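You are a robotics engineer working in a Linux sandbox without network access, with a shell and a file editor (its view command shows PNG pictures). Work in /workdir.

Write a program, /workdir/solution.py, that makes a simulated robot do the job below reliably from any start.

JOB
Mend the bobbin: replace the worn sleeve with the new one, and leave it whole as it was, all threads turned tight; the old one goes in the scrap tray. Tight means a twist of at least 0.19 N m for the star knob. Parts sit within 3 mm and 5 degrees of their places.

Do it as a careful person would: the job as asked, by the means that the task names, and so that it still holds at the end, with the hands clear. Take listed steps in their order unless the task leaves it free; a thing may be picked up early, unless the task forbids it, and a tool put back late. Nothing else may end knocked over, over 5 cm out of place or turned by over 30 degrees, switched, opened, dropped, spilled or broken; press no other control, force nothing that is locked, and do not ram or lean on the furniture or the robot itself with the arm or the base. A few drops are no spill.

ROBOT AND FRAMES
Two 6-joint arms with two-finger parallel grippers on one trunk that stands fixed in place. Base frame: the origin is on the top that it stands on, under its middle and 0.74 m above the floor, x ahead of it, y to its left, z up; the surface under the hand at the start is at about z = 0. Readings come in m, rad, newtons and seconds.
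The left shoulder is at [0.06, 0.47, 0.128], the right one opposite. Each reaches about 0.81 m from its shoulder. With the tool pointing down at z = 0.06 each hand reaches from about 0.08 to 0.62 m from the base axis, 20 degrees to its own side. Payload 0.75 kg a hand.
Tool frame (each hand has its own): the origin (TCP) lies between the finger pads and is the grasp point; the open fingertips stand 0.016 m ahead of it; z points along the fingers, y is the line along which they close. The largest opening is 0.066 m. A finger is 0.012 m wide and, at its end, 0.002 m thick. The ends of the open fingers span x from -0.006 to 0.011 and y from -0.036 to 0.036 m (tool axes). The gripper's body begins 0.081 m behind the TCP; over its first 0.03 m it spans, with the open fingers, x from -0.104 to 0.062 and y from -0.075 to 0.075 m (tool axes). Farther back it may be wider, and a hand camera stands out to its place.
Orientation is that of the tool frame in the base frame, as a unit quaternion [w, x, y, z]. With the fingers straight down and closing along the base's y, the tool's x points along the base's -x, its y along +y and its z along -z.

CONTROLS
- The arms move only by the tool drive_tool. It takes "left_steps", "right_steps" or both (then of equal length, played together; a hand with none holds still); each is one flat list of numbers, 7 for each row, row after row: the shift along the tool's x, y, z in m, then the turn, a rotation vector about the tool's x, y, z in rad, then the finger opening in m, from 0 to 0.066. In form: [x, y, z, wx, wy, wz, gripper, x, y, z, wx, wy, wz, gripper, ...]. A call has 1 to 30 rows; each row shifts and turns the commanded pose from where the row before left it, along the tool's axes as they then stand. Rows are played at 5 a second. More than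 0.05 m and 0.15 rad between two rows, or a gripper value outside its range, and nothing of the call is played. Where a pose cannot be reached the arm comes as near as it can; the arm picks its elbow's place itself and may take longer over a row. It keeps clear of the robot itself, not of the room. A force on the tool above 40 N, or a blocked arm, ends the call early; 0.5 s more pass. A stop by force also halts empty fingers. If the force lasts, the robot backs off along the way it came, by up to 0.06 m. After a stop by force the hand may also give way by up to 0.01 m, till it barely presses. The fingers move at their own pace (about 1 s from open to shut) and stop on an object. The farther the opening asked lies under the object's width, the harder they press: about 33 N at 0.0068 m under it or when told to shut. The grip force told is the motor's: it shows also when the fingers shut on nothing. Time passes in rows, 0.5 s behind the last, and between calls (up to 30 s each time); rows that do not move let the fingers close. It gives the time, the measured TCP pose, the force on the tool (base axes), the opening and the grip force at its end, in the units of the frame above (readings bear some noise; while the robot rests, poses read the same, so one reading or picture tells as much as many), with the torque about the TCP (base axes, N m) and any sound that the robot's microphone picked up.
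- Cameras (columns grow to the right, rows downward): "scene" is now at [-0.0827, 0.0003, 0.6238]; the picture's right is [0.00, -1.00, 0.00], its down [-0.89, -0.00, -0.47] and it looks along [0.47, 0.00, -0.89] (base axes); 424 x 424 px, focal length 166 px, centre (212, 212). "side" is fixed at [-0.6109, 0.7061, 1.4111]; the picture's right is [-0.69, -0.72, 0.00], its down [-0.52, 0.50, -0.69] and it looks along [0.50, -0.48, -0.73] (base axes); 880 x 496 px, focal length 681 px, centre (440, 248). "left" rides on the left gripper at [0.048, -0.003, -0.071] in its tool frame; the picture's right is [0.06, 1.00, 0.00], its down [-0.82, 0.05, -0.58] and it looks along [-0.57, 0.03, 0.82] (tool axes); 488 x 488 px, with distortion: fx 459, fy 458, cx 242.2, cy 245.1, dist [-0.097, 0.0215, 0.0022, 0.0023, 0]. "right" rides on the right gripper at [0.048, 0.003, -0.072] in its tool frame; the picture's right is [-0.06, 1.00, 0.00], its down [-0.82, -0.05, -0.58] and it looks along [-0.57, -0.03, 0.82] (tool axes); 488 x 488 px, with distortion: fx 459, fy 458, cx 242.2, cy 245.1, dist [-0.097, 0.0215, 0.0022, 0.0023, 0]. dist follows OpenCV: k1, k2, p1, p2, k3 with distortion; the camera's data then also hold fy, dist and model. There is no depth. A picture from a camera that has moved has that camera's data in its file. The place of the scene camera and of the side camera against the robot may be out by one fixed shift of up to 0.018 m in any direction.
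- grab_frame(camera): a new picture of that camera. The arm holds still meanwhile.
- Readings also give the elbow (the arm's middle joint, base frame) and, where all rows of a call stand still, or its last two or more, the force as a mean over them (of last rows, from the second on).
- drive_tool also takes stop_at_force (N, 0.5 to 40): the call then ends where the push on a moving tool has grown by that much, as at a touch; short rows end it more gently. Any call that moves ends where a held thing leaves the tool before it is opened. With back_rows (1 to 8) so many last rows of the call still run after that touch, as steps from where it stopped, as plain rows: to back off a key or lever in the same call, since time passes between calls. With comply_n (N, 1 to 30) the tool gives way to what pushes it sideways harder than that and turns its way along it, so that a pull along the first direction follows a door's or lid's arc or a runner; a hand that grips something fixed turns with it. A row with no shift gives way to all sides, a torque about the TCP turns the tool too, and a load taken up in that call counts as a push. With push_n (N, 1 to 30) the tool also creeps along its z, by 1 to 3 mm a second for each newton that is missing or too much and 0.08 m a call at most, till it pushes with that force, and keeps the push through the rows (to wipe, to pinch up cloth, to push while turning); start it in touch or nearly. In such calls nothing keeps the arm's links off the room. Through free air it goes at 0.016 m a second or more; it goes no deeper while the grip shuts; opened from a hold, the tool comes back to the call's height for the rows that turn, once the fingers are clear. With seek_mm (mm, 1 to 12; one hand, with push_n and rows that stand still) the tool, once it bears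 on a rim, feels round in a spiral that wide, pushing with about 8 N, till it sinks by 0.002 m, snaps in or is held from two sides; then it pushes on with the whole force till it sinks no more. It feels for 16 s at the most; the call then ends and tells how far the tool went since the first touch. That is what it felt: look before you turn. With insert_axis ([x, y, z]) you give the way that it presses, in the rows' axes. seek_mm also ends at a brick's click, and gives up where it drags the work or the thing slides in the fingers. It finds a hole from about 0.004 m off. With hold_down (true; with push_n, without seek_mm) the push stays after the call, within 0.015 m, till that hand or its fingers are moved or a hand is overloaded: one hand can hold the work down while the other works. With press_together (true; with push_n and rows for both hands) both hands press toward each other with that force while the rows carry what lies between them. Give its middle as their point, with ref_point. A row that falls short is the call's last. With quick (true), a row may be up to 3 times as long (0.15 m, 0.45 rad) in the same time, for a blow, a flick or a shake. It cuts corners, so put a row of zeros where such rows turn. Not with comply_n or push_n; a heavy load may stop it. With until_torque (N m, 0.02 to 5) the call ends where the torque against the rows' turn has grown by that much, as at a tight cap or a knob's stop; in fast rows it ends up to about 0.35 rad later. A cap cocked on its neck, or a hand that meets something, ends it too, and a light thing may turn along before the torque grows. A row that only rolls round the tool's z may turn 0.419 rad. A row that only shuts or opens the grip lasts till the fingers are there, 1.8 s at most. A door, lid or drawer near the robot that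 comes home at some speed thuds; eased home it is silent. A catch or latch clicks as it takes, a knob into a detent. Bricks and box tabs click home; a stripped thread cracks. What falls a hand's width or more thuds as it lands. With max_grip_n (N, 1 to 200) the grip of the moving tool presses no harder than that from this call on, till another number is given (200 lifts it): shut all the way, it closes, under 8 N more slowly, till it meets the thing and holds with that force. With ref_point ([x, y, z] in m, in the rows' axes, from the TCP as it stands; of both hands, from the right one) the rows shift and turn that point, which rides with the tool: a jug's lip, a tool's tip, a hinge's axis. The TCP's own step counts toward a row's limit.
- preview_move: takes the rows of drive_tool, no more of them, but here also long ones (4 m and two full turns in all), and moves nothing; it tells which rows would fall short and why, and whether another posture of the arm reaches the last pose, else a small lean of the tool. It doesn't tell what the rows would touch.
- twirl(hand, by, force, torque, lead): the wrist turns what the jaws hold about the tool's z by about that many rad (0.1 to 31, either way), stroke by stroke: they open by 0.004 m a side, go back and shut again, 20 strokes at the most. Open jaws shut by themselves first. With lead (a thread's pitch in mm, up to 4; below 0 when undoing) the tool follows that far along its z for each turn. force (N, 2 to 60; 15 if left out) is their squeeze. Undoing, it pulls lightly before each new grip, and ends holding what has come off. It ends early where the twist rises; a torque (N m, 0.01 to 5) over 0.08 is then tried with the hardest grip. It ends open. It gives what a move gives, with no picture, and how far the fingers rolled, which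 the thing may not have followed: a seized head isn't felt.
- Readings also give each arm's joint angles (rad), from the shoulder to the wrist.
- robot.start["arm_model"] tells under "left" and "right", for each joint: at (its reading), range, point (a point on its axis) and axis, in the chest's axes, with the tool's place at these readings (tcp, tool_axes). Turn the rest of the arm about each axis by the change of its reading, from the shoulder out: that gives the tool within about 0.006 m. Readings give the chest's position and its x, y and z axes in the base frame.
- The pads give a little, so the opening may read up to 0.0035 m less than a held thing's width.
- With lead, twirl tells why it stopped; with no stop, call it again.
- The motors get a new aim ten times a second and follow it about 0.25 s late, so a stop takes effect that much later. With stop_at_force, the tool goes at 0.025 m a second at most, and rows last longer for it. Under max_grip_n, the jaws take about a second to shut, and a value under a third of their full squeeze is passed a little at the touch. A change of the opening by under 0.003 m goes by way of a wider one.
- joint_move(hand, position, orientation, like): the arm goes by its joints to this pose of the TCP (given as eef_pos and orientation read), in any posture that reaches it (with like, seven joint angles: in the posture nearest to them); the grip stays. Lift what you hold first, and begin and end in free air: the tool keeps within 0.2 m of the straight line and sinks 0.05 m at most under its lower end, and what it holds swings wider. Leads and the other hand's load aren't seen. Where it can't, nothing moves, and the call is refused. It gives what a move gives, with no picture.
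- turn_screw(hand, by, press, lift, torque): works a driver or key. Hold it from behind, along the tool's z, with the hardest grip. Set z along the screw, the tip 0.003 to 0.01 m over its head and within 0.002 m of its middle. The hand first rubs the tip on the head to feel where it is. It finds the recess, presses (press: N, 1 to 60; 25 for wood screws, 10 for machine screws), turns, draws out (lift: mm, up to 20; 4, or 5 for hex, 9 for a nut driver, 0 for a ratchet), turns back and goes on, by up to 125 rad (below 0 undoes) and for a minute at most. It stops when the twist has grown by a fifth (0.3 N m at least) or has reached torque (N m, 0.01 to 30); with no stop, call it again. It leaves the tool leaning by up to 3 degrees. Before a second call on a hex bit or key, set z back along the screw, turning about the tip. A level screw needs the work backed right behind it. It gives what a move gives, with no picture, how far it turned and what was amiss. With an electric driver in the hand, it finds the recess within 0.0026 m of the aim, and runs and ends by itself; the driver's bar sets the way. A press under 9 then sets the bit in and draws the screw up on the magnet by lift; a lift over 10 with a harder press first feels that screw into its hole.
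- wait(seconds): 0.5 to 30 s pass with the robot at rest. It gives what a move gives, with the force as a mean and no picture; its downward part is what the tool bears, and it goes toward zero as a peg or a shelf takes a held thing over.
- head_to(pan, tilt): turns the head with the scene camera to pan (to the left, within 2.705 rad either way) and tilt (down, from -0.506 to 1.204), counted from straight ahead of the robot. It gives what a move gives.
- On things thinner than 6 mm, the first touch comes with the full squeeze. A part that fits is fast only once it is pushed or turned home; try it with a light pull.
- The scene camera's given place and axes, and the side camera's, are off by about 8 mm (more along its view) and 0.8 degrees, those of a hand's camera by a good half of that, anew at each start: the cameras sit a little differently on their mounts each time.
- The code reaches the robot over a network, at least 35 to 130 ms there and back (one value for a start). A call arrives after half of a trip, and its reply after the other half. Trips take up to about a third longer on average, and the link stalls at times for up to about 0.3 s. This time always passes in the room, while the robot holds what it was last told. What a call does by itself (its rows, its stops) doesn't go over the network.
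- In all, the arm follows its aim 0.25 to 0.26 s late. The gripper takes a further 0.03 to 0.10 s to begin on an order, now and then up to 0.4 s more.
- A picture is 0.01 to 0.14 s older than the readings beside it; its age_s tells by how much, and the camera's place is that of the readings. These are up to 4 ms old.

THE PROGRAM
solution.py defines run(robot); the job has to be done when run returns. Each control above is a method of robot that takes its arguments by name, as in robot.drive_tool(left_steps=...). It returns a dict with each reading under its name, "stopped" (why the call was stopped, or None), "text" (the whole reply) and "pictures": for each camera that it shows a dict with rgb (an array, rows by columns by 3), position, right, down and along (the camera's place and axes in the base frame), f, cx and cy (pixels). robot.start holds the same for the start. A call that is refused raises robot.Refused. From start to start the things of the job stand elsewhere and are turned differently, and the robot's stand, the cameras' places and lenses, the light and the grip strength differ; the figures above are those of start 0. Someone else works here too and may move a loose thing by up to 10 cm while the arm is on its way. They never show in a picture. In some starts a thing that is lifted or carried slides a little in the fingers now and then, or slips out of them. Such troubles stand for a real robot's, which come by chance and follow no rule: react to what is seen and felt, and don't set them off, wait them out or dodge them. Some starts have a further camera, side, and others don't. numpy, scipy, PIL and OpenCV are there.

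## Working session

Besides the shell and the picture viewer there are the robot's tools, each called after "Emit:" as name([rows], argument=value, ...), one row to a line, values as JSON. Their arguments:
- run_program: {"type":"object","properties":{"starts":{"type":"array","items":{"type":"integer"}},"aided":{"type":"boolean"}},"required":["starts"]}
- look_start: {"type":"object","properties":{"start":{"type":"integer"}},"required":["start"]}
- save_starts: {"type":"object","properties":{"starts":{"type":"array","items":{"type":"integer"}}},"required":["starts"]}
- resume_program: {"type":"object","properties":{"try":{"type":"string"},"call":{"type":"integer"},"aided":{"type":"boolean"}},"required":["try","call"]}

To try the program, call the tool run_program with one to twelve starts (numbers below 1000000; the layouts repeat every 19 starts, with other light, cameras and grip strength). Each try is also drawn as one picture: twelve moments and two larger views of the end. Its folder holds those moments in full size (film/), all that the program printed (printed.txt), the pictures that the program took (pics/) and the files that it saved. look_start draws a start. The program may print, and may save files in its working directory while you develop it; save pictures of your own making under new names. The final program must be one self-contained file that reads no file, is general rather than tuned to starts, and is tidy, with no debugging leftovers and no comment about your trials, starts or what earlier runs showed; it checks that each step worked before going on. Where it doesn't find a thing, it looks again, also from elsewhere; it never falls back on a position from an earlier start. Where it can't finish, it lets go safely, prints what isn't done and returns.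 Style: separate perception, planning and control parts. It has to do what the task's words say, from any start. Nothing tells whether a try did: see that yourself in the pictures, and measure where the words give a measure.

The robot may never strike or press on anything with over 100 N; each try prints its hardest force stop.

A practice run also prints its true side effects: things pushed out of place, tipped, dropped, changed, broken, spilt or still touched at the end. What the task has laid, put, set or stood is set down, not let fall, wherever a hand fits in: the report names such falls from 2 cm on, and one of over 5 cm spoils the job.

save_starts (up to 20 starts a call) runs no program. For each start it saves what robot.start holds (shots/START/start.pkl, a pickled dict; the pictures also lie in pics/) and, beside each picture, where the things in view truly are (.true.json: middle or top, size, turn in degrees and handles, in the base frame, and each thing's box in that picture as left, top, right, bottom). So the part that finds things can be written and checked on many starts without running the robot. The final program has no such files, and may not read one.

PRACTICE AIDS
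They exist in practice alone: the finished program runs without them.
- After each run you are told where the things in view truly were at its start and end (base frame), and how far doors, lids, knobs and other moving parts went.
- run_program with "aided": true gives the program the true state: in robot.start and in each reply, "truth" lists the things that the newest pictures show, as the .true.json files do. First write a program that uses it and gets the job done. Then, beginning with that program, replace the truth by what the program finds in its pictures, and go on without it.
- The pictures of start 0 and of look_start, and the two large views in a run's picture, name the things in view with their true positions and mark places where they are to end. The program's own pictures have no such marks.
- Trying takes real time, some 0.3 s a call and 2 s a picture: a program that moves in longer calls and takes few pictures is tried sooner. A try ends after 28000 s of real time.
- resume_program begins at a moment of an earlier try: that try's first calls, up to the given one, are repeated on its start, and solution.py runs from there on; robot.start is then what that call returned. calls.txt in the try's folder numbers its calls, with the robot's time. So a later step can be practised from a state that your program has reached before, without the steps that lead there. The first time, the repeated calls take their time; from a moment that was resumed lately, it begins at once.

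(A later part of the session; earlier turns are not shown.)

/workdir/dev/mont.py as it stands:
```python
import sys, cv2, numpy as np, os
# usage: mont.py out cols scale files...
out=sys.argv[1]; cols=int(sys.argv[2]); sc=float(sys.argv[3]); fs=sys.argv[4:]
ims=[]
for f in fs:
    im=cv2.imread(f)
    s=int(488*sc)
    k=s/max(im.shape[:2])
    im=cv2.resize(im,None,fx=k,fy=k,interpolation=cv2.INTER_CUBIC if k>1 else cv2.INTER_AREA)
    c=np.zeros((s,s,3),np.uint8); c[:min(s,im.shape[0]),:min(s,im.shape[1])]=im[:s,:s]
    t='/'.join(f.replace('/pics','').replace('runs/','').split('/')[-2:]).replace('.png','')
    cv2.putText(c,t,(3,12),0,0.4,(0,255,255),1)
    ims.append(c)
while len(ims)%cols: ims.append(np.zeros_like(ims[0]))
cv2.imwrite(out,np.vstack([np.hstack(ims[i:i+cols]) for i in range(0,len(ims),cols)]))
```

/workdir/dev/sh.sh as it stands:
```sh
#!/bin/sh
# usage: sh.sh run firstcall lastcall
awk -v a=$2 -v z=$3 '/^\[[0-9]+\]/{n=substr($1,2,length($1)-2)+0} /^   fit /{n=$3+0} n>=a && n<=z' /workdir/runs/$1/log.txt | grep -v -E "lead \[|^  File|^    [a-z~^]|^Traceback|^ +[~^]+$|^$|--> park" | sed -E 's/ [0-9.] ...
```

Emit:
run_program(starts=[52,53,54,55,56,57,58,59,60,61,62,63], aided=true)

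```text
start 52: the program ran to its end; ended at 781 s after 378 calls; force stops 0; side effects: none; picture: runs/040_start52/film.png
truly, at the start (base frame, m): new sleeve middle [0.066, -0.152, 0.044], turned 100.0 degrees; star knob middle [0.215, -0.13, 0.135], turned -90.0 degrees; worn sleeve middle [0.215, -0.13, 0.074], turned -90.0 degrees; drum scrap top [0.215, 0.1, 0.004], turned -87.0 degrees; leaflet middle [0.421, -0.419, 0.133], turned -85.0 degrees; bobbin stand middle [0.215, -0.13, 0.067], turned -90.0 degrees; leaflet middle [0.459, 0.78, 0.133], turned -90.0 degrees
truly, at the end (base frame, m): new sleeve middle [0.216, -0.129, 0.074], turned 89.0 degrees; star knob middle [0.216, -0.129, 0.135], turned 69.0 degrees; worn sleeve middle [0.211, 0.109, 0.048], turned 152.0 degrees; drum scrap top [0.215, 0.1, 0.004], turned -87.0 degrees; leaflet middle [0.421, -0.419, 0.133], turned -85.0 degrees; leaflet middle [0.459, 0.78, 0.133], turned -90.0 degrees; bobbin stand middle [0.216, -0.129, 0.067], turned -90.0 degrees
forced drop worn 1 0.21
[call 119 t=273.9] Could not scrap the worn sleeve this time: forced drop
[call 378 t=781.0] END The bobbin is mended.

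start 53: the program ran to its end; ended at 653 s after 234 calls; force stops 0; side effects: none; picture: runs/040_start53/film.png
truly, at the start (base frame, m): new sleeve middle [0.368, -0.192, 0.044], turned 102.0 degrees; star knob middle [0.215, -0.03, 0.135], turned -90.0 degrees; worn sleeve middle [0.215, -0.03, 0.074], turned -90.0 degrees; drum scrap top [0.215, 0.2, 0.004], turned -87.0 degrees; bobbin stand middle [0.215, -0.03, 0.067], turned -90.0 degrees; scrap tray middle [0.215, 0.2, 0.018], turned -87.0 degrees; leaflet middle [0.555, -0.394, 0.133], turned -89.0 degrees
truly, at the end (base frame, m): new sleeve middle [0.368, -0.192, 0.044], turned 102.0 degrees; star knob middle [0.069, -0.066, 0.023], turned -60.0 degrees; worn sleeve middle [0.214, -0.03, 0.074], turned -90.0 degrees; drum scrap top [0.215, 0.2, 0.004], turned -87.0 degrees; leaflet middle [0.555, -0.394, 0.133], turned -89.0 degrees; scrap tray middle [0.215, 0.2, 0.018], turned -87.0 degrees
forced drop knob 1 0.77
[call 94 t=223.6] Could not put the star knob aside this time: forced drop
[call 111 t=272.5] Could not stand the star knob up this time: the star knob is not where it was
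[call 126 t=319.3] Could not stand the star knob up this time: the star knob is not where it was
[call 141 t=366.1] Could not stand the star knob up this time: the star knob is not where it was
[call 156 t=412.9] Could not stand the star knob up this time: the star knob is not where it was
[call 171 t=459.6] Could not stand the star knob up this time: the star knob is not where it was
[call 186 t=506.8] Could not stand the star knob up this time: the star knob is not where it was
[call 201 t=553.6] Could not stand the star knob up this time: the star knob is not where it was
[call 216 t=600.4] Could not stand the star knob up this time: the star knob is not where it was
[call 227 t=629.6] Could not stand the star knob up this time: no hand can stand the star knob up
[call 234 t=653.1] END Not done: stand the star knob up, scrap the worn sleeve, fit the new sleeve, put the star knob back, tighten the star knob.

start 54: the program ran to its end; ended at 783 s after 372 calls; force stops 0; side effects: none; picture: runs/040_start54/film.png
truly, at the start (base frame, m): new sleeve middle [0.209, -0.24, 0.044], turned -27.0 degrees; star knob middle [0.215, -0.03, 0.135], turned -90.0 degrees; worn sleeve middle [0.215, -0.03, 0.074], turned -90.0 degrees; drum scrap top [0.215, 0.2, 0.004], turned -87.0 degrees; bobbin stand middle [0.215, -0.03, 0.067], turned -90.0 degrees; scrap tray middle [0.215, 0.2, 0.018], turned -87.0 degrees; leaflet middle [0.519, -0.373, 0.133], turned -75.0 degrees
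truly, at the end (base frame, m): new sleeve middle [0.214, -0.03, 0.074], turned -109.0 degrees; star knob middle [0.214, -0.03, 0.135], turned 37.0 degrees; worn sleeve middle [0.217, 0.204, 0.048], turned -120.0 degrees; drum scrap top [0.215, 0.2, 0.004], turned -87.0 degrees; leaflet middle [0.519, -0.373, 0.133], turned -75.0 degrees; scrap tray middle [0.215, 0.2, 0.018], turned -87.0 degrees
forced drop knob 1 0.73
[call 108 t=253.6] Could not put the star knob aside this time: forced drop
[call 372 t=782.8] END The bobbin is mended.

start 55: the program ran to its end; ended at 788 s after 381 calls; force stops 0; side effects: none; picture: runs/040_start55/film.png
truly, at the start (base frame, m): new sleeve middle [0.138, -0.171, 0.044], turned -14.0 degrees; star knob middle [0.215, -0.03, 0.135], turned -90.0 degrees; worn sleeve middle [0.215, -0.03, 0.074], turned -90.0 degrees; drum scrap top [0.215, 0.2, 0.004], turned -87.0 degrees; leaflet middle [0.411, -0.323, 0.133], turned -87.0 degrees; bobbin stand middle [0.215, -0.03, 0.067], turned -90.0 degrees; scrap tray middle [0.215, 0.2, 0.018], turned -87.0 degrees
truly, at the end (base frame, m): new sleeve middle [0.215, -0.029, 0.074], turned -124.0 degrees; star knob middle [0.215, -0.03, 0.135], turned -141.0 degrees; worn sleeve middle [0.217, 0.205, 0.048], turned -120.0 degrees; drum scrap top [0.215, 0.2, 0.004], turned -87.0 degrees; leaflet middle [0.411, -0.323, 0.133], turned -87.0 degrees; scrap tray middle [0.215, 0.2, 0.018], turned -87.0 degrees
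forced drop knob 1 0.73
[call 95 t=226.1] Could not put the star knob aside this time: forced drop
[call 161 t=396.0] Could not fit the new sleeve this time: the new sleeve is not where it was
[call 381 t=788.0] END The bobbin is mended.

start 56: the program ran to its end; ended at 1052 s after 459 calls; force stops 0; side effects: none; picture: runs/040_start56/film.png
truly, at the start (base frame, m): new sleeve middle [0.11, -0.229, 0.044], turned -115.0 degrees; star knob middle [0.265, -0.08, 0.135], turned -90.0 degrees; worn sleeve middle [0.265, -0.08, 0.074], turned -90.0 degrees; drum scrap top [0.265, 0.15, 0.004], turned -87.0 degrees; leaflet middle [0.474, -0.44, 0.133], turned -74.0 degrees; bobbin stand middle [0.265, -0.08, 0.067], turned -90.0 degrees; scrap tray middle [0.265, 0.15, 0.018], turned -87.0 degrees
truly, at the end (base frame, m): new sleeve middle [0.265, -0.079, 0.074], turned -45.0 degrees; star knob middle [0.265, -0.08, 0.135], turned -66.0 degrees; worn sleeve middle [0.262, 0.157, 0.048], turned -65.0 degrees; drum scrap top [0.265, 0.15, 0.004], turned -87.0 degrees; leaflet middle [0.474, -0.44, 0.133], turned -74.0 degrees
forced drop knob 2 0.75
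[call 236 t=512.7] Could not put the star knob back this time: forced drop
[call 459 t=1052.3] END The bobbin is mended.

start 57: the program ran to its end; ended at 995 s after 430 calls; force stops 0; side effects: none; picture: runs/040_start57/film.png
truly, at the start (base frame, m): new sleeve middle [0.248, -0.271, 0.044], turned -35.0 degrees; star knob middle [0.215, -0.03, 0.135], turned -90.0 degrees; worn sleeve middle [0.215, -0.03, 0.074], turned -90.0 degrees; drum scrap top [0.215, 0.2, 0.004], turned -87.0 degrees; bobbin stand middle [0.215, -0.03, 0.067], turned -90.0 degrees; scrap tray middle [0.215, 0.2, 0.018], turned -87.0 degrees; leaflet middle [0.548, -0.406, 0.133], turned -87.0 degrees
truly, at the end (base frame, m): new sleeve middle [0.215, -0.031, 0.074], turned 12.0 degrees; star knob middle [0.214, -0.031, 0.135], turned 39.0 degrees; worn sleeve middle [0.216, 0.203, 0.048], turned -126.0 degrees; drum scrap top [0.215, 0.2, 0.004], turned -87.0 degrees; leaflet middle [0.548, -0.406, 0.133], turned -87.0 degrees; scrap tray middle [0.215, 0.2, 0.018], turned -87.0 degrees
forced drop new 1 0.79
[call 170 t=413.4] Could not fit the new sleeve this time: forced drop
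[call 430 t=994.5] END The bobbin is mended.

start 58: the program ran to its end; ended at 990 s after 447 calls; force stops 0; side effects: none; picture: runs/040_start58/film.png
truly, at the start (base frame, m): new sleeve middle [0.103, -0.019, 0.044], turned -13.0 degrees; star knob middle [0.265, 0.02, 0.135], turned -90.0 degrees; worn sleeve middle [0.265, 0.02, 0.074], turned -90.0 degrees; drum scrap top [0.265, 0.25, 0.004], turned -87.0 degrees; bobbin stand middle [0.265, 0.02, 0.067], turned -90.0 degrees; scrap tray middle [0.265, 0.25, 0.018], turned -87.0 degrees; leaflet middle [0.371, -0.333, 0.133], turned -90.0 degrees
truly, at the end (base frame, m): new sleeve middle [0.265, 0.021, 0.074], turned -152.0 degrees; star knob middle [0.265, 0.02, 0.135], turned 178.0 degrees; worn sleeve middle [0.272, 0.258, 0.048], turned -99.0 degrees; drum scrap top [0.265, 0.25, 0.004], turned -87.0 degrees; leaflet middle [0.371, -0.333, 0.133], turned -90.0 degrees; scrap tray middle [0.265, 0.25, 0.018], turned -87.0 degrees
forced drop knob 1 0.34
[call 97 t=229.0] Could not put the star knob aside this time: forced drop
[call 226 t=573.4] Could not fit the new sleeve this time: the new sleeve is not where it was
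[call 447 t=989.5] END The bobbin is mended.

start 59: the program ran to its end; ended at 586 s after 275 calls; force stops 0; side effects: none; picture: runs/040_start59/film.png
truly, at the start (base frame, m): new sleeve middle [0.162, -0.132, 0.044], turned -165.0 degrees; star knob middle [0.265, -0.03, 0.135], turned -90.0 degrees; worn sleeve middle [0.265, -0.03, 0.074], turned -90.0 degrees; drum scrap top [0.265, 0.2, 0.004], turned -87.0 degrees; bobbin stand middle [0.265, -0.03, 0.067], turned -90.0 degrees; scrap tray middle [0.265, 0.2, 0.018], turned -87.0 degrees; leaflet middle [0.414, -0.406, 0.133], turned -81.0 degrees
truly, at the end (base frame, m): new sleeve middle [0.265, -0.029, 0.074], turned -175.0 degrees; star knob middle [0.411, -0.07, 0.016], turned 40.0 degrees; worn sleeve middle [0.269, 0.205, 0.048], turned -127.0 degrees; drum scrap top [0.265, 0.2, 0.004], turned -87.0 degrees; bobbin stand middle [0.265, -0.029, 0.067], turned -90.0 degrees; scrap tray middle [0.265, 0.2, 0.018], turned -87.0 degrees; leaflet middle [0.414, -0.406, 0.133], turned -81.0 degrees
forced drop knob 2 0.4
[call 233 t=537.0] Could not put the star knob back this time: forced drop
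[call 239 t=544.7] Could not find the star knob this time: the right hand has no clear way
[call 243 t=549.2] Could not find the star knob this time: the right hand has no clear way
[call 247 t=553.7] Could not find the star knob this time: the right hand has no clear way
[call 251 t=558.4] Could not find the star knob this time: the right hand has no clear way
[call 255 t=562.9] Could not find the star knob this time: the right hand has no clear way
[call 259 t=567.4] Could not find the star knob this time: the right hand has no clear way
[call 263 t=571.9] Could not find the star knob this time: the right hand has no clear way
[call 267 t=576.4] Could not find the star knob this time: the right hand has no clear way
[call 271 t=581.0] Could not find the star knob this time: the right hand has no clear way
[call 275 t=585.5] END Not done: find the star knob, put the star knob back, tighten the star knob.

start 60: the program ran to its end; ended at 1306 s after 537 calls; force stops 0; side effects: none; picture: runs/040_start60/film.png
truly, at the start (base frame, m): new sleeve middle [0.2, -0.256, 0.044], turned 153.0 degrees; star knob middle [0.165, -0.08, 0.135], turned -90.0 degrees; worn sleeve middle [0.165, -0.08, 0.074], turned -90.0 degrees; drum scrap top [0.165, 0.15, 0.004], turned -87.0 degrees; leaflet middle [0.431, -0.399, 0.133], turned -88.0 degrees; bobbin stand middle [0.165, -0.08, 0.067], turned -90.0 degrees; leaflet middle [0.409, 0.83, 0.133], turned -90.0 degrees
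truly, at the end (base frame, m): new sleeve middle [0.165, -0.079, 0.074], turned 172.0 degrees; star knob middle [0.166, -0.079, 0.135], turned 124.0 degrees; worn sleeve middle [0.165, 0.157, 0.048], turned -134.0 degrees; drum scrap top [0.165, 0.153, 0.004], turned -87.0 degrees; leaflet middle [0.431, -0.399, 0.133], turned -88.0 degrees
forced drop knob 1 0.66
[call 97 t=236.2] Could not put the star knob aside this time: forced drop
[call 186 t=513.5] Could not stand the star knob up this time: the star knob is not where it was
[call 209 t=581.4] Could not stand the star knob up this time: the star knob is not where it was
[call 233 t=649.9] Could not stand the star knob up this time: the star knob is not where it was
[call 255 t=716.1] Could not stand the star knob up this time: the star knob is not where it was
[call 537 t=1305.5] END The bobbin is mended.

start 61: the program ran to its end; ended at 1379 s after 456 calls; force stops 0; side effects: none; picture: runs/040_start61/film.png
truly, at the start (base frame, m): new sleeve middle [0.11, -0.242, 0.044], turned 4.0 degrees; star knob middle [0.165, -0.08, 0.135], turned -90.0 degrees; worn sleeve middle [0.165, -0.08, 0.074], turned -90.0 degrees; drum scrap top [0.165, 0.15, 0.004], turned -87.0 degrees; leaflet middle [0.462, -0.403, 0.133], turned -90.0 degrees; bobbin stand middle [0.165, -0.08, 0.067], turned -90.0 degrees; leaflet middle [0.409, 0.83, 0.133], turned -90.0 degrees
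truly, at the end (base frame, m): new sleeve middle [0.165, -0.08, 0.074], turned -48.0 degrees; star knob middle [0.165, -0.08, 0.135], turned -32.0 degrees; worn sleeve middle [0.166, 0.156, 0.048], turned -138.0 degrees; drum scrap top [0.165, 0.15, 0.004], turned -87.0 degrees; leaflet middle [0.462, -0.403, 0.133], turned -90.0 degrees
forced drop knob 1 0.68
[call 95 t=218.4] Could not put the star knob aside this time: forced drop
[call 121 t=353.1] Could not stand the star knob up this time: the star knob is not where it was
[call 136 t=435.8] Could not stand the star knob up this time: the star knob is not where it was
[call 155 t=568.9] Could not stand the star knob up this time: the star knob is not where it was
[call 168 t=610.4] Could not stand the star knob up this time: the star knob is not where it was
[call 456 t=1379.4] END The bobbin is mended.

start 62: the program ran to its end; ended at 697 s after 337 calls; force stops 0; side effects: none; picture: runs/040_start62/film.png
truly, at the start (base frame, m): new sleeve middle [0.14, -0.119, 0.044], turned -136.0 degrees; star knob middle [0.215, 0.07, 0.135], turned -90.0 degrees; worn sleeve middle [0.215, 0.07, 0.074], turned -90.0 degrees; drum scrap top [0.215, 0.3, 0.004], turned -87.0 degrees; leaflet middle [0.35, -0.312, 0.133], turned -85.0 degrees; scrap tray middle [0.215, 0.3, 0.018], turned -87.0 degrees; bobbin stand middle [0.215, 0.07, 0.067], turned -90.0 degrees
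truly, at the end (base frame, m): new sleeve middle [0.215, 0.07, 0.074], turned -116.0 degrees; star knob middle [0.215, 0.07, 0.135], turned 92.0 degrees; worn sleeve middle [0.219, 0.308, 0.048], turned -90.0 degrees; drum scrap top [0.215, 0.3, 0.004], turned -87.0 degrees; leaflet middle [0.35, -0.312, 0.133], turned -85.0 degrees; scrap tray middle [0.215, 0.3, 0.018], turned -87.0 degrees
forced drop knob 1 0.32
[call 86 t=203.4] Could not put the star knob aside this time: forced drop
[call 337 t=696.9] END The bobbin is mended.

start 63: the program ran to its end; ended at 920 s after 410 calls; force stops 0; side effects: none; picture: runs/040_start63/film.png
truly, at the start (base frame, m): new sleeve middle [0.218, -0.195, 0.044], turned 130.0 degrees; star knob middle [0.215, -0.03, 0.135], turned -90.0 degrees; worn sleeve middle [0.215, -0.03, 0.074], turned -90.0 degrees; drum scrap top [0.215, 0.2, 0.004], turned -87.0 degrees; bobbin stand middle [0.215, -0.03, 0.067], turned -90.0 degrees; scrap tray middle [0.215, 0.2, 0.018], turned -87.0 degrees; leaflet middle [0.421, -0.427, 0.133], turned -84.0 degrees
truly, at the end (base frame, m): new sleeve middle [0.215, -0.029, 0.074], turned -114.0 degrees; star knob middle [0.214, -0.029, 0.135], turned 88.0 degrees; worn sleeve middle [0.219, 0.201, 0.048], turned -129.0 degrees; drum scrap top [0.215, 0.2, 0.004], turned -87.0 degrees; leaflet middle [0.421, -0.427, 0.133], turned -84.0 degrees; scrap tray middle [0.215, 0.2, 0.018], turned -87.0 degrees
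forced drop new 1 0.14
[call 158 t=386.2] Could not fit the new sleeve this time: forced drop
[call 206 t=547.5] Could not fit the new sleeve this time: the new sleeve is not where it was
[call 410 t=920.5] END The bobbin is mended.
```

```bash
cd /workdir; cp runs/034_start102/solution.py solution.py; cp -r dev/parts dev/parts_v6; dev/sh.sh 040_start59 228 240 210 | head -50
```

```text
[228] t=524.8 right rows 6 sum [ -2.3 1.4 -41.3] roll -0.00 g 0.0 -> [0.4065, -0.0723, 0.0481] j7 0.14 F [2.1, 1.1, -5.8] T [0.16, -0.13, 0.01] op 0.0374 23.1 
 fit right 229 knob 0.69 n=89 each [0.69] |u| 0.2 [-0. -0. 0.][-0.2 0. 0.1]
 fit right 229 knob 0.69 n=89 each [0.69] |u| 0.1 [-0. -0. 0.][-0.2 0. 0.1]
 knob: [ 0.4124 -0.0732 0.0358] tilt 0.78 yaw 130 | in right: [-0.4 0.2 29.1] ax [ 0.003 -0.001 -1. ] | true [0.407, -0.069, 0.036] tilt 1 yaw 41.0
--> carry right [ 0.271 -0.032 0. ] (0.163, 0.128) 
--> draw_off right
[230] t=528.9 right rows 7 sum [ 2.6 1.7 -82.7] roll -0.00 g 0.0 -> [0.407, -0.0707, 0.1316] j7 0.145 F [1.2, 1.4, -4.9] T [0.17, -0.12, -0.01] op 0.0374 22.1 
[231] t=530.3 right rows 4 sum [-0.7 -1. 9. ] roll -0.00 g 0.0 -> [0.408, -0.0707, 0.1344] j7 0.105 F [1.5, 1.9, -0.1] T [-0.03, -0.03, -0.04] op 0.0374 23.0 
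#### DROP knob [ 0.4113 -0.07 0.1057]
[232] t=531.9 right rows 3 sum [0. 0. 0.] roll 0.00 g 0.066 {'max_grip_n': 25} -> [0.4077, -0.0711, 0.1346] j7 0.105 F [-2.8, -2.7, -2.8] T [0.08, -0.12, -0.03] op 0.0658 0.2 
[233] t=537.0 right rows 3 sum [0. 0. 0.] roll 0.00 g 0.0 {'max_grip_n': 7} -> [0.4078, -0.0709, 0.1362] j7 0.105 F [-2.0, -1.7, -1.4] T [0.05, -0.16, -0.03] op 0.0 0.1 
core.Trouble: forced drop
=== end 06_put_the_star_knob_back cpu 8.6
!!! Could not put the star knob back this time: forced drop
--> recover 
[234] t=538.2 left rows 3 sum [0. 0. 0.] roll 0.00 g 0.066 {'max_grip_n': 25} -> [0.2476, 0.4745, 0.3337] j7 0.014 F [-0.2, -1.1, -0.4] T [-0.03, -0.01, 0.0] op 0.0663 0.1 
[235] joint_move {'hand': 'left', 'position': [0.24752305243233313, 0.4745181001957117, 0.33554714695266874], 'orientation': [0.0015232336651751666, -0.00992762532659448, 0.9998804982750563, 0.01175207146851698
[237] t=541.2 right rows 3 sum [0. 0. 0.] roll 0.00 g 0.066 {'max_grip_n': 25} -> [0.4078, -0.0709, 0.1365] j7 0.105 F [-1.8, -1.0, -1.1] T [0.06, -0.14, 0.0] op 0.0659 0.1 
[238] t=543.8 right rows 10 sum [ 3.8 8.3 -64.6] roll -0.01 g 0.066 -> [0.4059, -0.0728, 0.2052] j7 0.14 F [-10.6, -10.9, -6.4] T [0.07, -0.2, -0.04] op 0.0659 0.0 
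[239] joint_move {'hand': 'right', 'position': [0.4075397991157007, -0.07182739229967297, 0.2120669757859284], 'orientation': [-0.03393975873681802, -0.34924806611493786, 0.9344480169112481, 0.06066947158578296
=== checkpoint 07_find_the_star_knob at call 239 t=544.7
STEP 07_find_the_star_knob call 239
--> find knob
--> fell_back knob
<-- fell_back = False
--> travel [ 0.26 -0.47 0.328]
core.Trouble: the right hand has no clear way
=== end 07_find_the_star_knob cpu 0.4
!!! Could not find the star knob this time: the right hand has no clear way
--> recover 
[240] t=546.3 left rows 3 sum [0. 0. 0.] roll 0.00 g 0.066 {'max_grip_n': 25} -> [0.2475, 0.4745, 0.3334] j7 0.014 F [1.4, 0.8, 1.2] T [-0.01, 0.03, 0.02] op 0.0663 0.0 
```

```bash
cd /workdir; for a in "53 99 112" "60 170 187" "61 100 122"; do set -- $a; echo "== $1"; dev/sh.sh 040_start$1 $2 $3 170 | awk '/--> identify/{q=1} /<-- identify/{q=0} !q || /knob:/' | grep -v -E "^\[|travel|recover|checkpoint" | head -24; done
```

```text
== 53
STEP 04_find_the_star_knob call 100
--> find knob
--> fell_back knob
<-- fell_back = False
--> inspect knob 
 knob: [ 0.0736 -0.0695 0.0207] tilt 104.97 yaw 10 | true [0.069, -0.066, 0.023] tilt 105 yaw -60.0
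<-- identify = True
<-- inspect = True
<-- find = True
=== end 04_find_the_star_knob cpu 9.1
STEP 05_stand_the_star_knob_up call 107
--> stand_up knob
--> take right knob [-0.004 -0. 0.026]
 fit right 109 knob 0.51 n=141 each [0.51] |u| 2.0 [-2.6 -1.6 -1.2][-0.2 0.1 -0.3]
 fit right 109 knob 0.51 n=141 each [0.51] |u| 1.5 [-2.7 -1.6 -1.3][-0.2 0.1 -0.2]
 knob: [ 0.0732 -0.0698 0.0215] tilt 104.86 yaw 10 | true [0.069, -0.066, 0.023] tilt 105 yaw -60.0
 fit right 111 knob 0.32 n=142 each [0.32] |u| 0.5 [-0.3 -0.2 -0.1][-0.1 -0. -0.2]
 fit right 111 knob 0.33 n=142 each [0.33] |u| 0.4 [-0.5 -0.3 -0. ][-0. -0.1 -0.1]
 knob: [ 0.0732 -0.0698 0.0215] tilt 104.86 yaw 10 | true [0.069, -0.066, 0.023] tilt 105 yaw -60.0
 NOT SEEN
core.Trouble: the star knob is not where it was
=== end 05_stand_the_star_knob_up cpu 2.6
!!! Could not stand the star knob up this time: the star knob is not where it was
== 60
--> inspect knob 
 knob: [0.3256 0.105 0.0149] tilt 105.07 yaw -168 | true [0.324, 0.104, 0.023] tilt 105 yaw -50.0
<-- identify = True
<-- inspect = True
<-- find = True
=== end 08_find_the_star_knob cpu 9.2
STEP 09_stand_the_star_knob_up call 175
--> stand_up knob
--> take left knob [-0.003 0. 0.001]
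 fit left 179 knob 0.42 n=132 each [0.42] |u| 1.4 [-3.1 -2.5 0.9][ 0.1 -0.5 -0.1]
 fit left 179 knob 0.40 n=132 each [0.4] |u| 0.9 [-2.9 -2.5 1. ][ 0.1 -0.4 -0. ]
 knob: [0.3261 0.1023 0.0164] tilt 105.27 yaw -167 | true [0.324, 0.104, 0.023] tilt 105 yaw -50.0
 fit left 183 knob 0.38 n=144 each [0.38] |u| 0.9 [-0.7 0.3 -0.5][-0. -0.1 -0.2]
 fit left 183 knob 0.39 n=144 each [0.39] |u| 0.6 [-0.8 0.3 -0.5][-0. -0.1 -0.1]
 knob: [0.3255 0.1024 0.0171] tilt 105.32 yaw -167 | true [0.324, 0.104, 0.023] tilt 105 yaw -50.0
 fit left 186 knob 0.27 n=139 each [0.27] |u| 1.4 [-0.8 -0.3 -0.5][-0.2 -0.1 -0.1]
 fit left 186 knob 0.28 n=139 each [0.28] |u| 0.9 [-1. -0.2 -0.5][-0.1 -0.1 -0.1]
 knob: [0.3255 0.1024 0.0171] tilt 105.32 yaw -167 | true [0.324, 0.104, 0.023] tilt 105 yaw -50.0
 NOT SEEN
core.Trouble: the star knob is not where it was
=== end 09_stand_the_star_knob_up cpu 3.5
!!! Could not stand the star knob up this time: the star knob is not where it was
== 61
STEP 04_find_the_star_knob call 100
--> find knob
--> fell_back knob
<-- fell_back = False
--> inspect knob 
<-- inspect = False
--> inspect knob 
<-- inspect = False
--> inspect knob 
<-- identify = False
<-- identify = False
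<-- identify = False
<-- inspect = False
--> inspect knob 
<-- identify = False
<-- inspect = False
--> inspect knob 
<-- identify = False
<-- inspect = False
--> inspect knob 
<-- identify = False
 knob: [0.1005 0.0919 0.0283] tilt 108.33 yaw 180 | true [0.51, -0.156, 0.016] tilt 0 yaw -111.0
<-- identify = True
<-- inspect = True
```

```bash
cd /workdir; export OMP_NUM_THREADS=1; dev/sh.sh 040_start61 100 170 150 | awk '/--> identify/{q=1} /<-- identify/{q=0} !q || /knob:/' | grep -E "knob:|travel|NOT|STEP" | head -50; ls runs/040_start61/fit | grep knob.jpg | cut -c1-3 | uniq | tr '\n' ' '
```

```text
STEP 04_find_the_star_knob call 100
--> travel [ 0.26 -0.47 0.328]
--> travel [0.16 0.221 0.19 ]
--> travel [0.26 0.47 0.328]
--> travel [ 0.284 -0.077 0.19 ]
--> travel [ 0.26 -0.13 0.19]
--> travel [ 0.26 -0.47 0.328]
--> travel [0.26 0.03 0.19]
 knob: [0.1005 0.0919 0.0283] tilt 108.33 yaw 180 | true [0.51, -0.156, 0.016] tilt 0 yaw -111.0
STEP 05_stand_the_star_knob_up call 118
--> travel [0.165 0.091 0.082]
 knob: [0.1005 0.0919 0.0283] tilt 108.33 yaw 180 | true [0.51, -0.156, 0.016] tilt 0 yaw -111.0
 NOT SEEN
STEP 06_find_the_star_knob call 126
--> travel [0.26 0.47 0.328]
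--> travel [0.16 0.221 0.19 ]
--> travel [0.085 0.092 0.19 ]
 knob: [0.1185 0.1978 0.0237] tilt 96.99 yaw 16 | true [0.51, -0.156, 0.016] tilt 0 yaw -111.0
STEP 07_stand_the_star_knob_up call 134
--> travel [0.18 0.202 0.088]
 knob: [0.1185 0.1978 0.0237] tilt 96.99 yaw 16 | true [0.51, -0.156, 0.016] tilt 0 yaw -111.0
 NOT SEEN
STEP 08_find_the_star_knob call 141
--> travel [0.26 0.47 0.328]
--> travel [0.159 0.22 0.19 ]
--> travel [0.134 0.199 0.19 ]
--> travel [0.1 0.19 0.19]
--> travel [0.26 0.19 0.19]
 knob: [0.2377 0.1017 0.0136] tilt 97.43 yaw 180 | true [0.51, -0.156, 0.016] tilt 0 yaw -111.0
STEP 09_stand_the_star_knob_up call 152
--> travel [0.177 0.098 0.078]
 knob: [0.2377 0.1017 0.0136] tilt 97.43 yaw 180 | true [0.51, -0.156, 0.016] tilt 0 yaw -111.0
 NOT SEEN
STEP 10_find_the_star_knob call 160
--> travel [0.26 0.47 0.328]
--> travel [0.16 0.221 0.19 ]
 knob: [0.2097 0.0559 0.0303] tilt 112.93 yaw -56 | true [0.51, -0.156, 0.016] tilt 0 yaw -111.0
STEP 11_stand_the_star_knob_up call 166
--> travel [0.208 0.077 0.104]
 knob: [0.2097 0.0559 0.0303] tilt 112.93 yaw -56 | true [0.51, -0.156, 0.016] tilt 0 yaw -111.0
 NOT SEEN
087 089 106 111 113 118 121 132 134 136 146 148 150 152 155 166 168 179 181 183 185 187 191 196 201 206 208 214 316 318 322 324 326 329 331 334 336 338 340 342 344 346 348 350 353 
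```

```bash
cd /workdir; export OMP_NUM_THREADS=1; L(){ ls runs/040_start$1/fit/$2_*knob.jpg | tail -1; }; python3 dev/mont.py pics/m.png 4 0.8 $(L 53 107) $(L 53 109) $(L 53 111) $(L 60 175) $(L 60 179) $(L 60 183) $(L 60 186) $(L 61 116)
```

```text
ls: cannot access 'runs/040_start61/fit/116_*knob.jpg': No such file or directory
```

```bash
cd /workdir; export OMP_NUM_THREADS=1; L(){ ls runs/040_start$1/fit/$2_*knob.jpg | tail -1; }; python3 dev/mont.py pics/m.png 4 0.8 $(L 53 107) $(L 53 109) $(L 53 111) $(L 60 175) $(L 60 179) $(L 60 183) $(L 60 186) $(L 61 118) $(L 61 134) $(L 61 152) $(L 61 166) $(ls runs/040_start61/pics/*scene.png | sed -n 4p); grep -E "fit left (118|134|152|166) " runs/040_start61/log.txt | awk '$5>0.42' | cut -c1-80 | head -20
```

```text
   fit left 118 knob 0.43 n=51 each [0.43] |u| 1.0 [  1.5   0.6 -17.6][1.3 3.  1
   fit left 118 knob 0.43 n=51 each [0.43] |u| 0.8 [ -7.3  -3.  -14.3][-3.7  6.1
   fit left 118 knob 0.44 n=52 each [0.44] |u| 0.3 [ 1.7 -0.  -0.2][-0.9  0.6 -0
   fit left 134 knob 0.47 n=62 each [0.47] |u| 1.0 [ 7.4  8.9 -8.2][-3.8 -8.7 -0
   fit left 134 knob 0.49 n=66 each [0.49] |u| 1.9 [ 7.6 18.9 -0.1][25.2 -8.8  2
   fit left 134 knob 0.47 n=63 each [0.47] |u| 2.9 [  5.  -19.6  18.3][-32.4 -21
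   fit left 134 knob 0.47 n=69 each [0.47] |u| 0.1 [-0.7 -0.1  0.4][ 0.1  0.7 -1
   fit left 152 knob 0.69 n=87 each [0.69] |u| 2.3 [ -4.4 -14.1 -14.1][-3.1  5.7
   fit left 152 knob 0.49 n=61 each [0.49] |u| 2.6 [-2.  -0.9 48.2][-3.1 -7.   0
   fit left 152 knob 0.68 n=85 each [0.68] |u| 2.3 [ -6.3 -26.7  -3.6][-31.5   7
   fit left 152 knob 0.59 n=90 each [0.59] |u| 1.3 [ -7.7   8.  -16.2][-3.   8.8
   fit left 152 knob 0.69 n=87 each [0.69] |u| 2.1 [ -5.2   1.7 -17.1][25.3  4.3
   fit left 152 knob 0.46 n=100 each [0.46] |u| 1.7 [10.7 29.  -1.1][-0.8 -0.3  
   fit left 166 knob 0.44 n=46 each [0.44] |u| 1.5 [ -4.2   7.3 -22.5][-4.4  7.6
   fit left 166 knob 0.52 n=51 each [0.52] |u| 0.5 [-0.7 -1.7  0.2][ -1.1   0.1 
```

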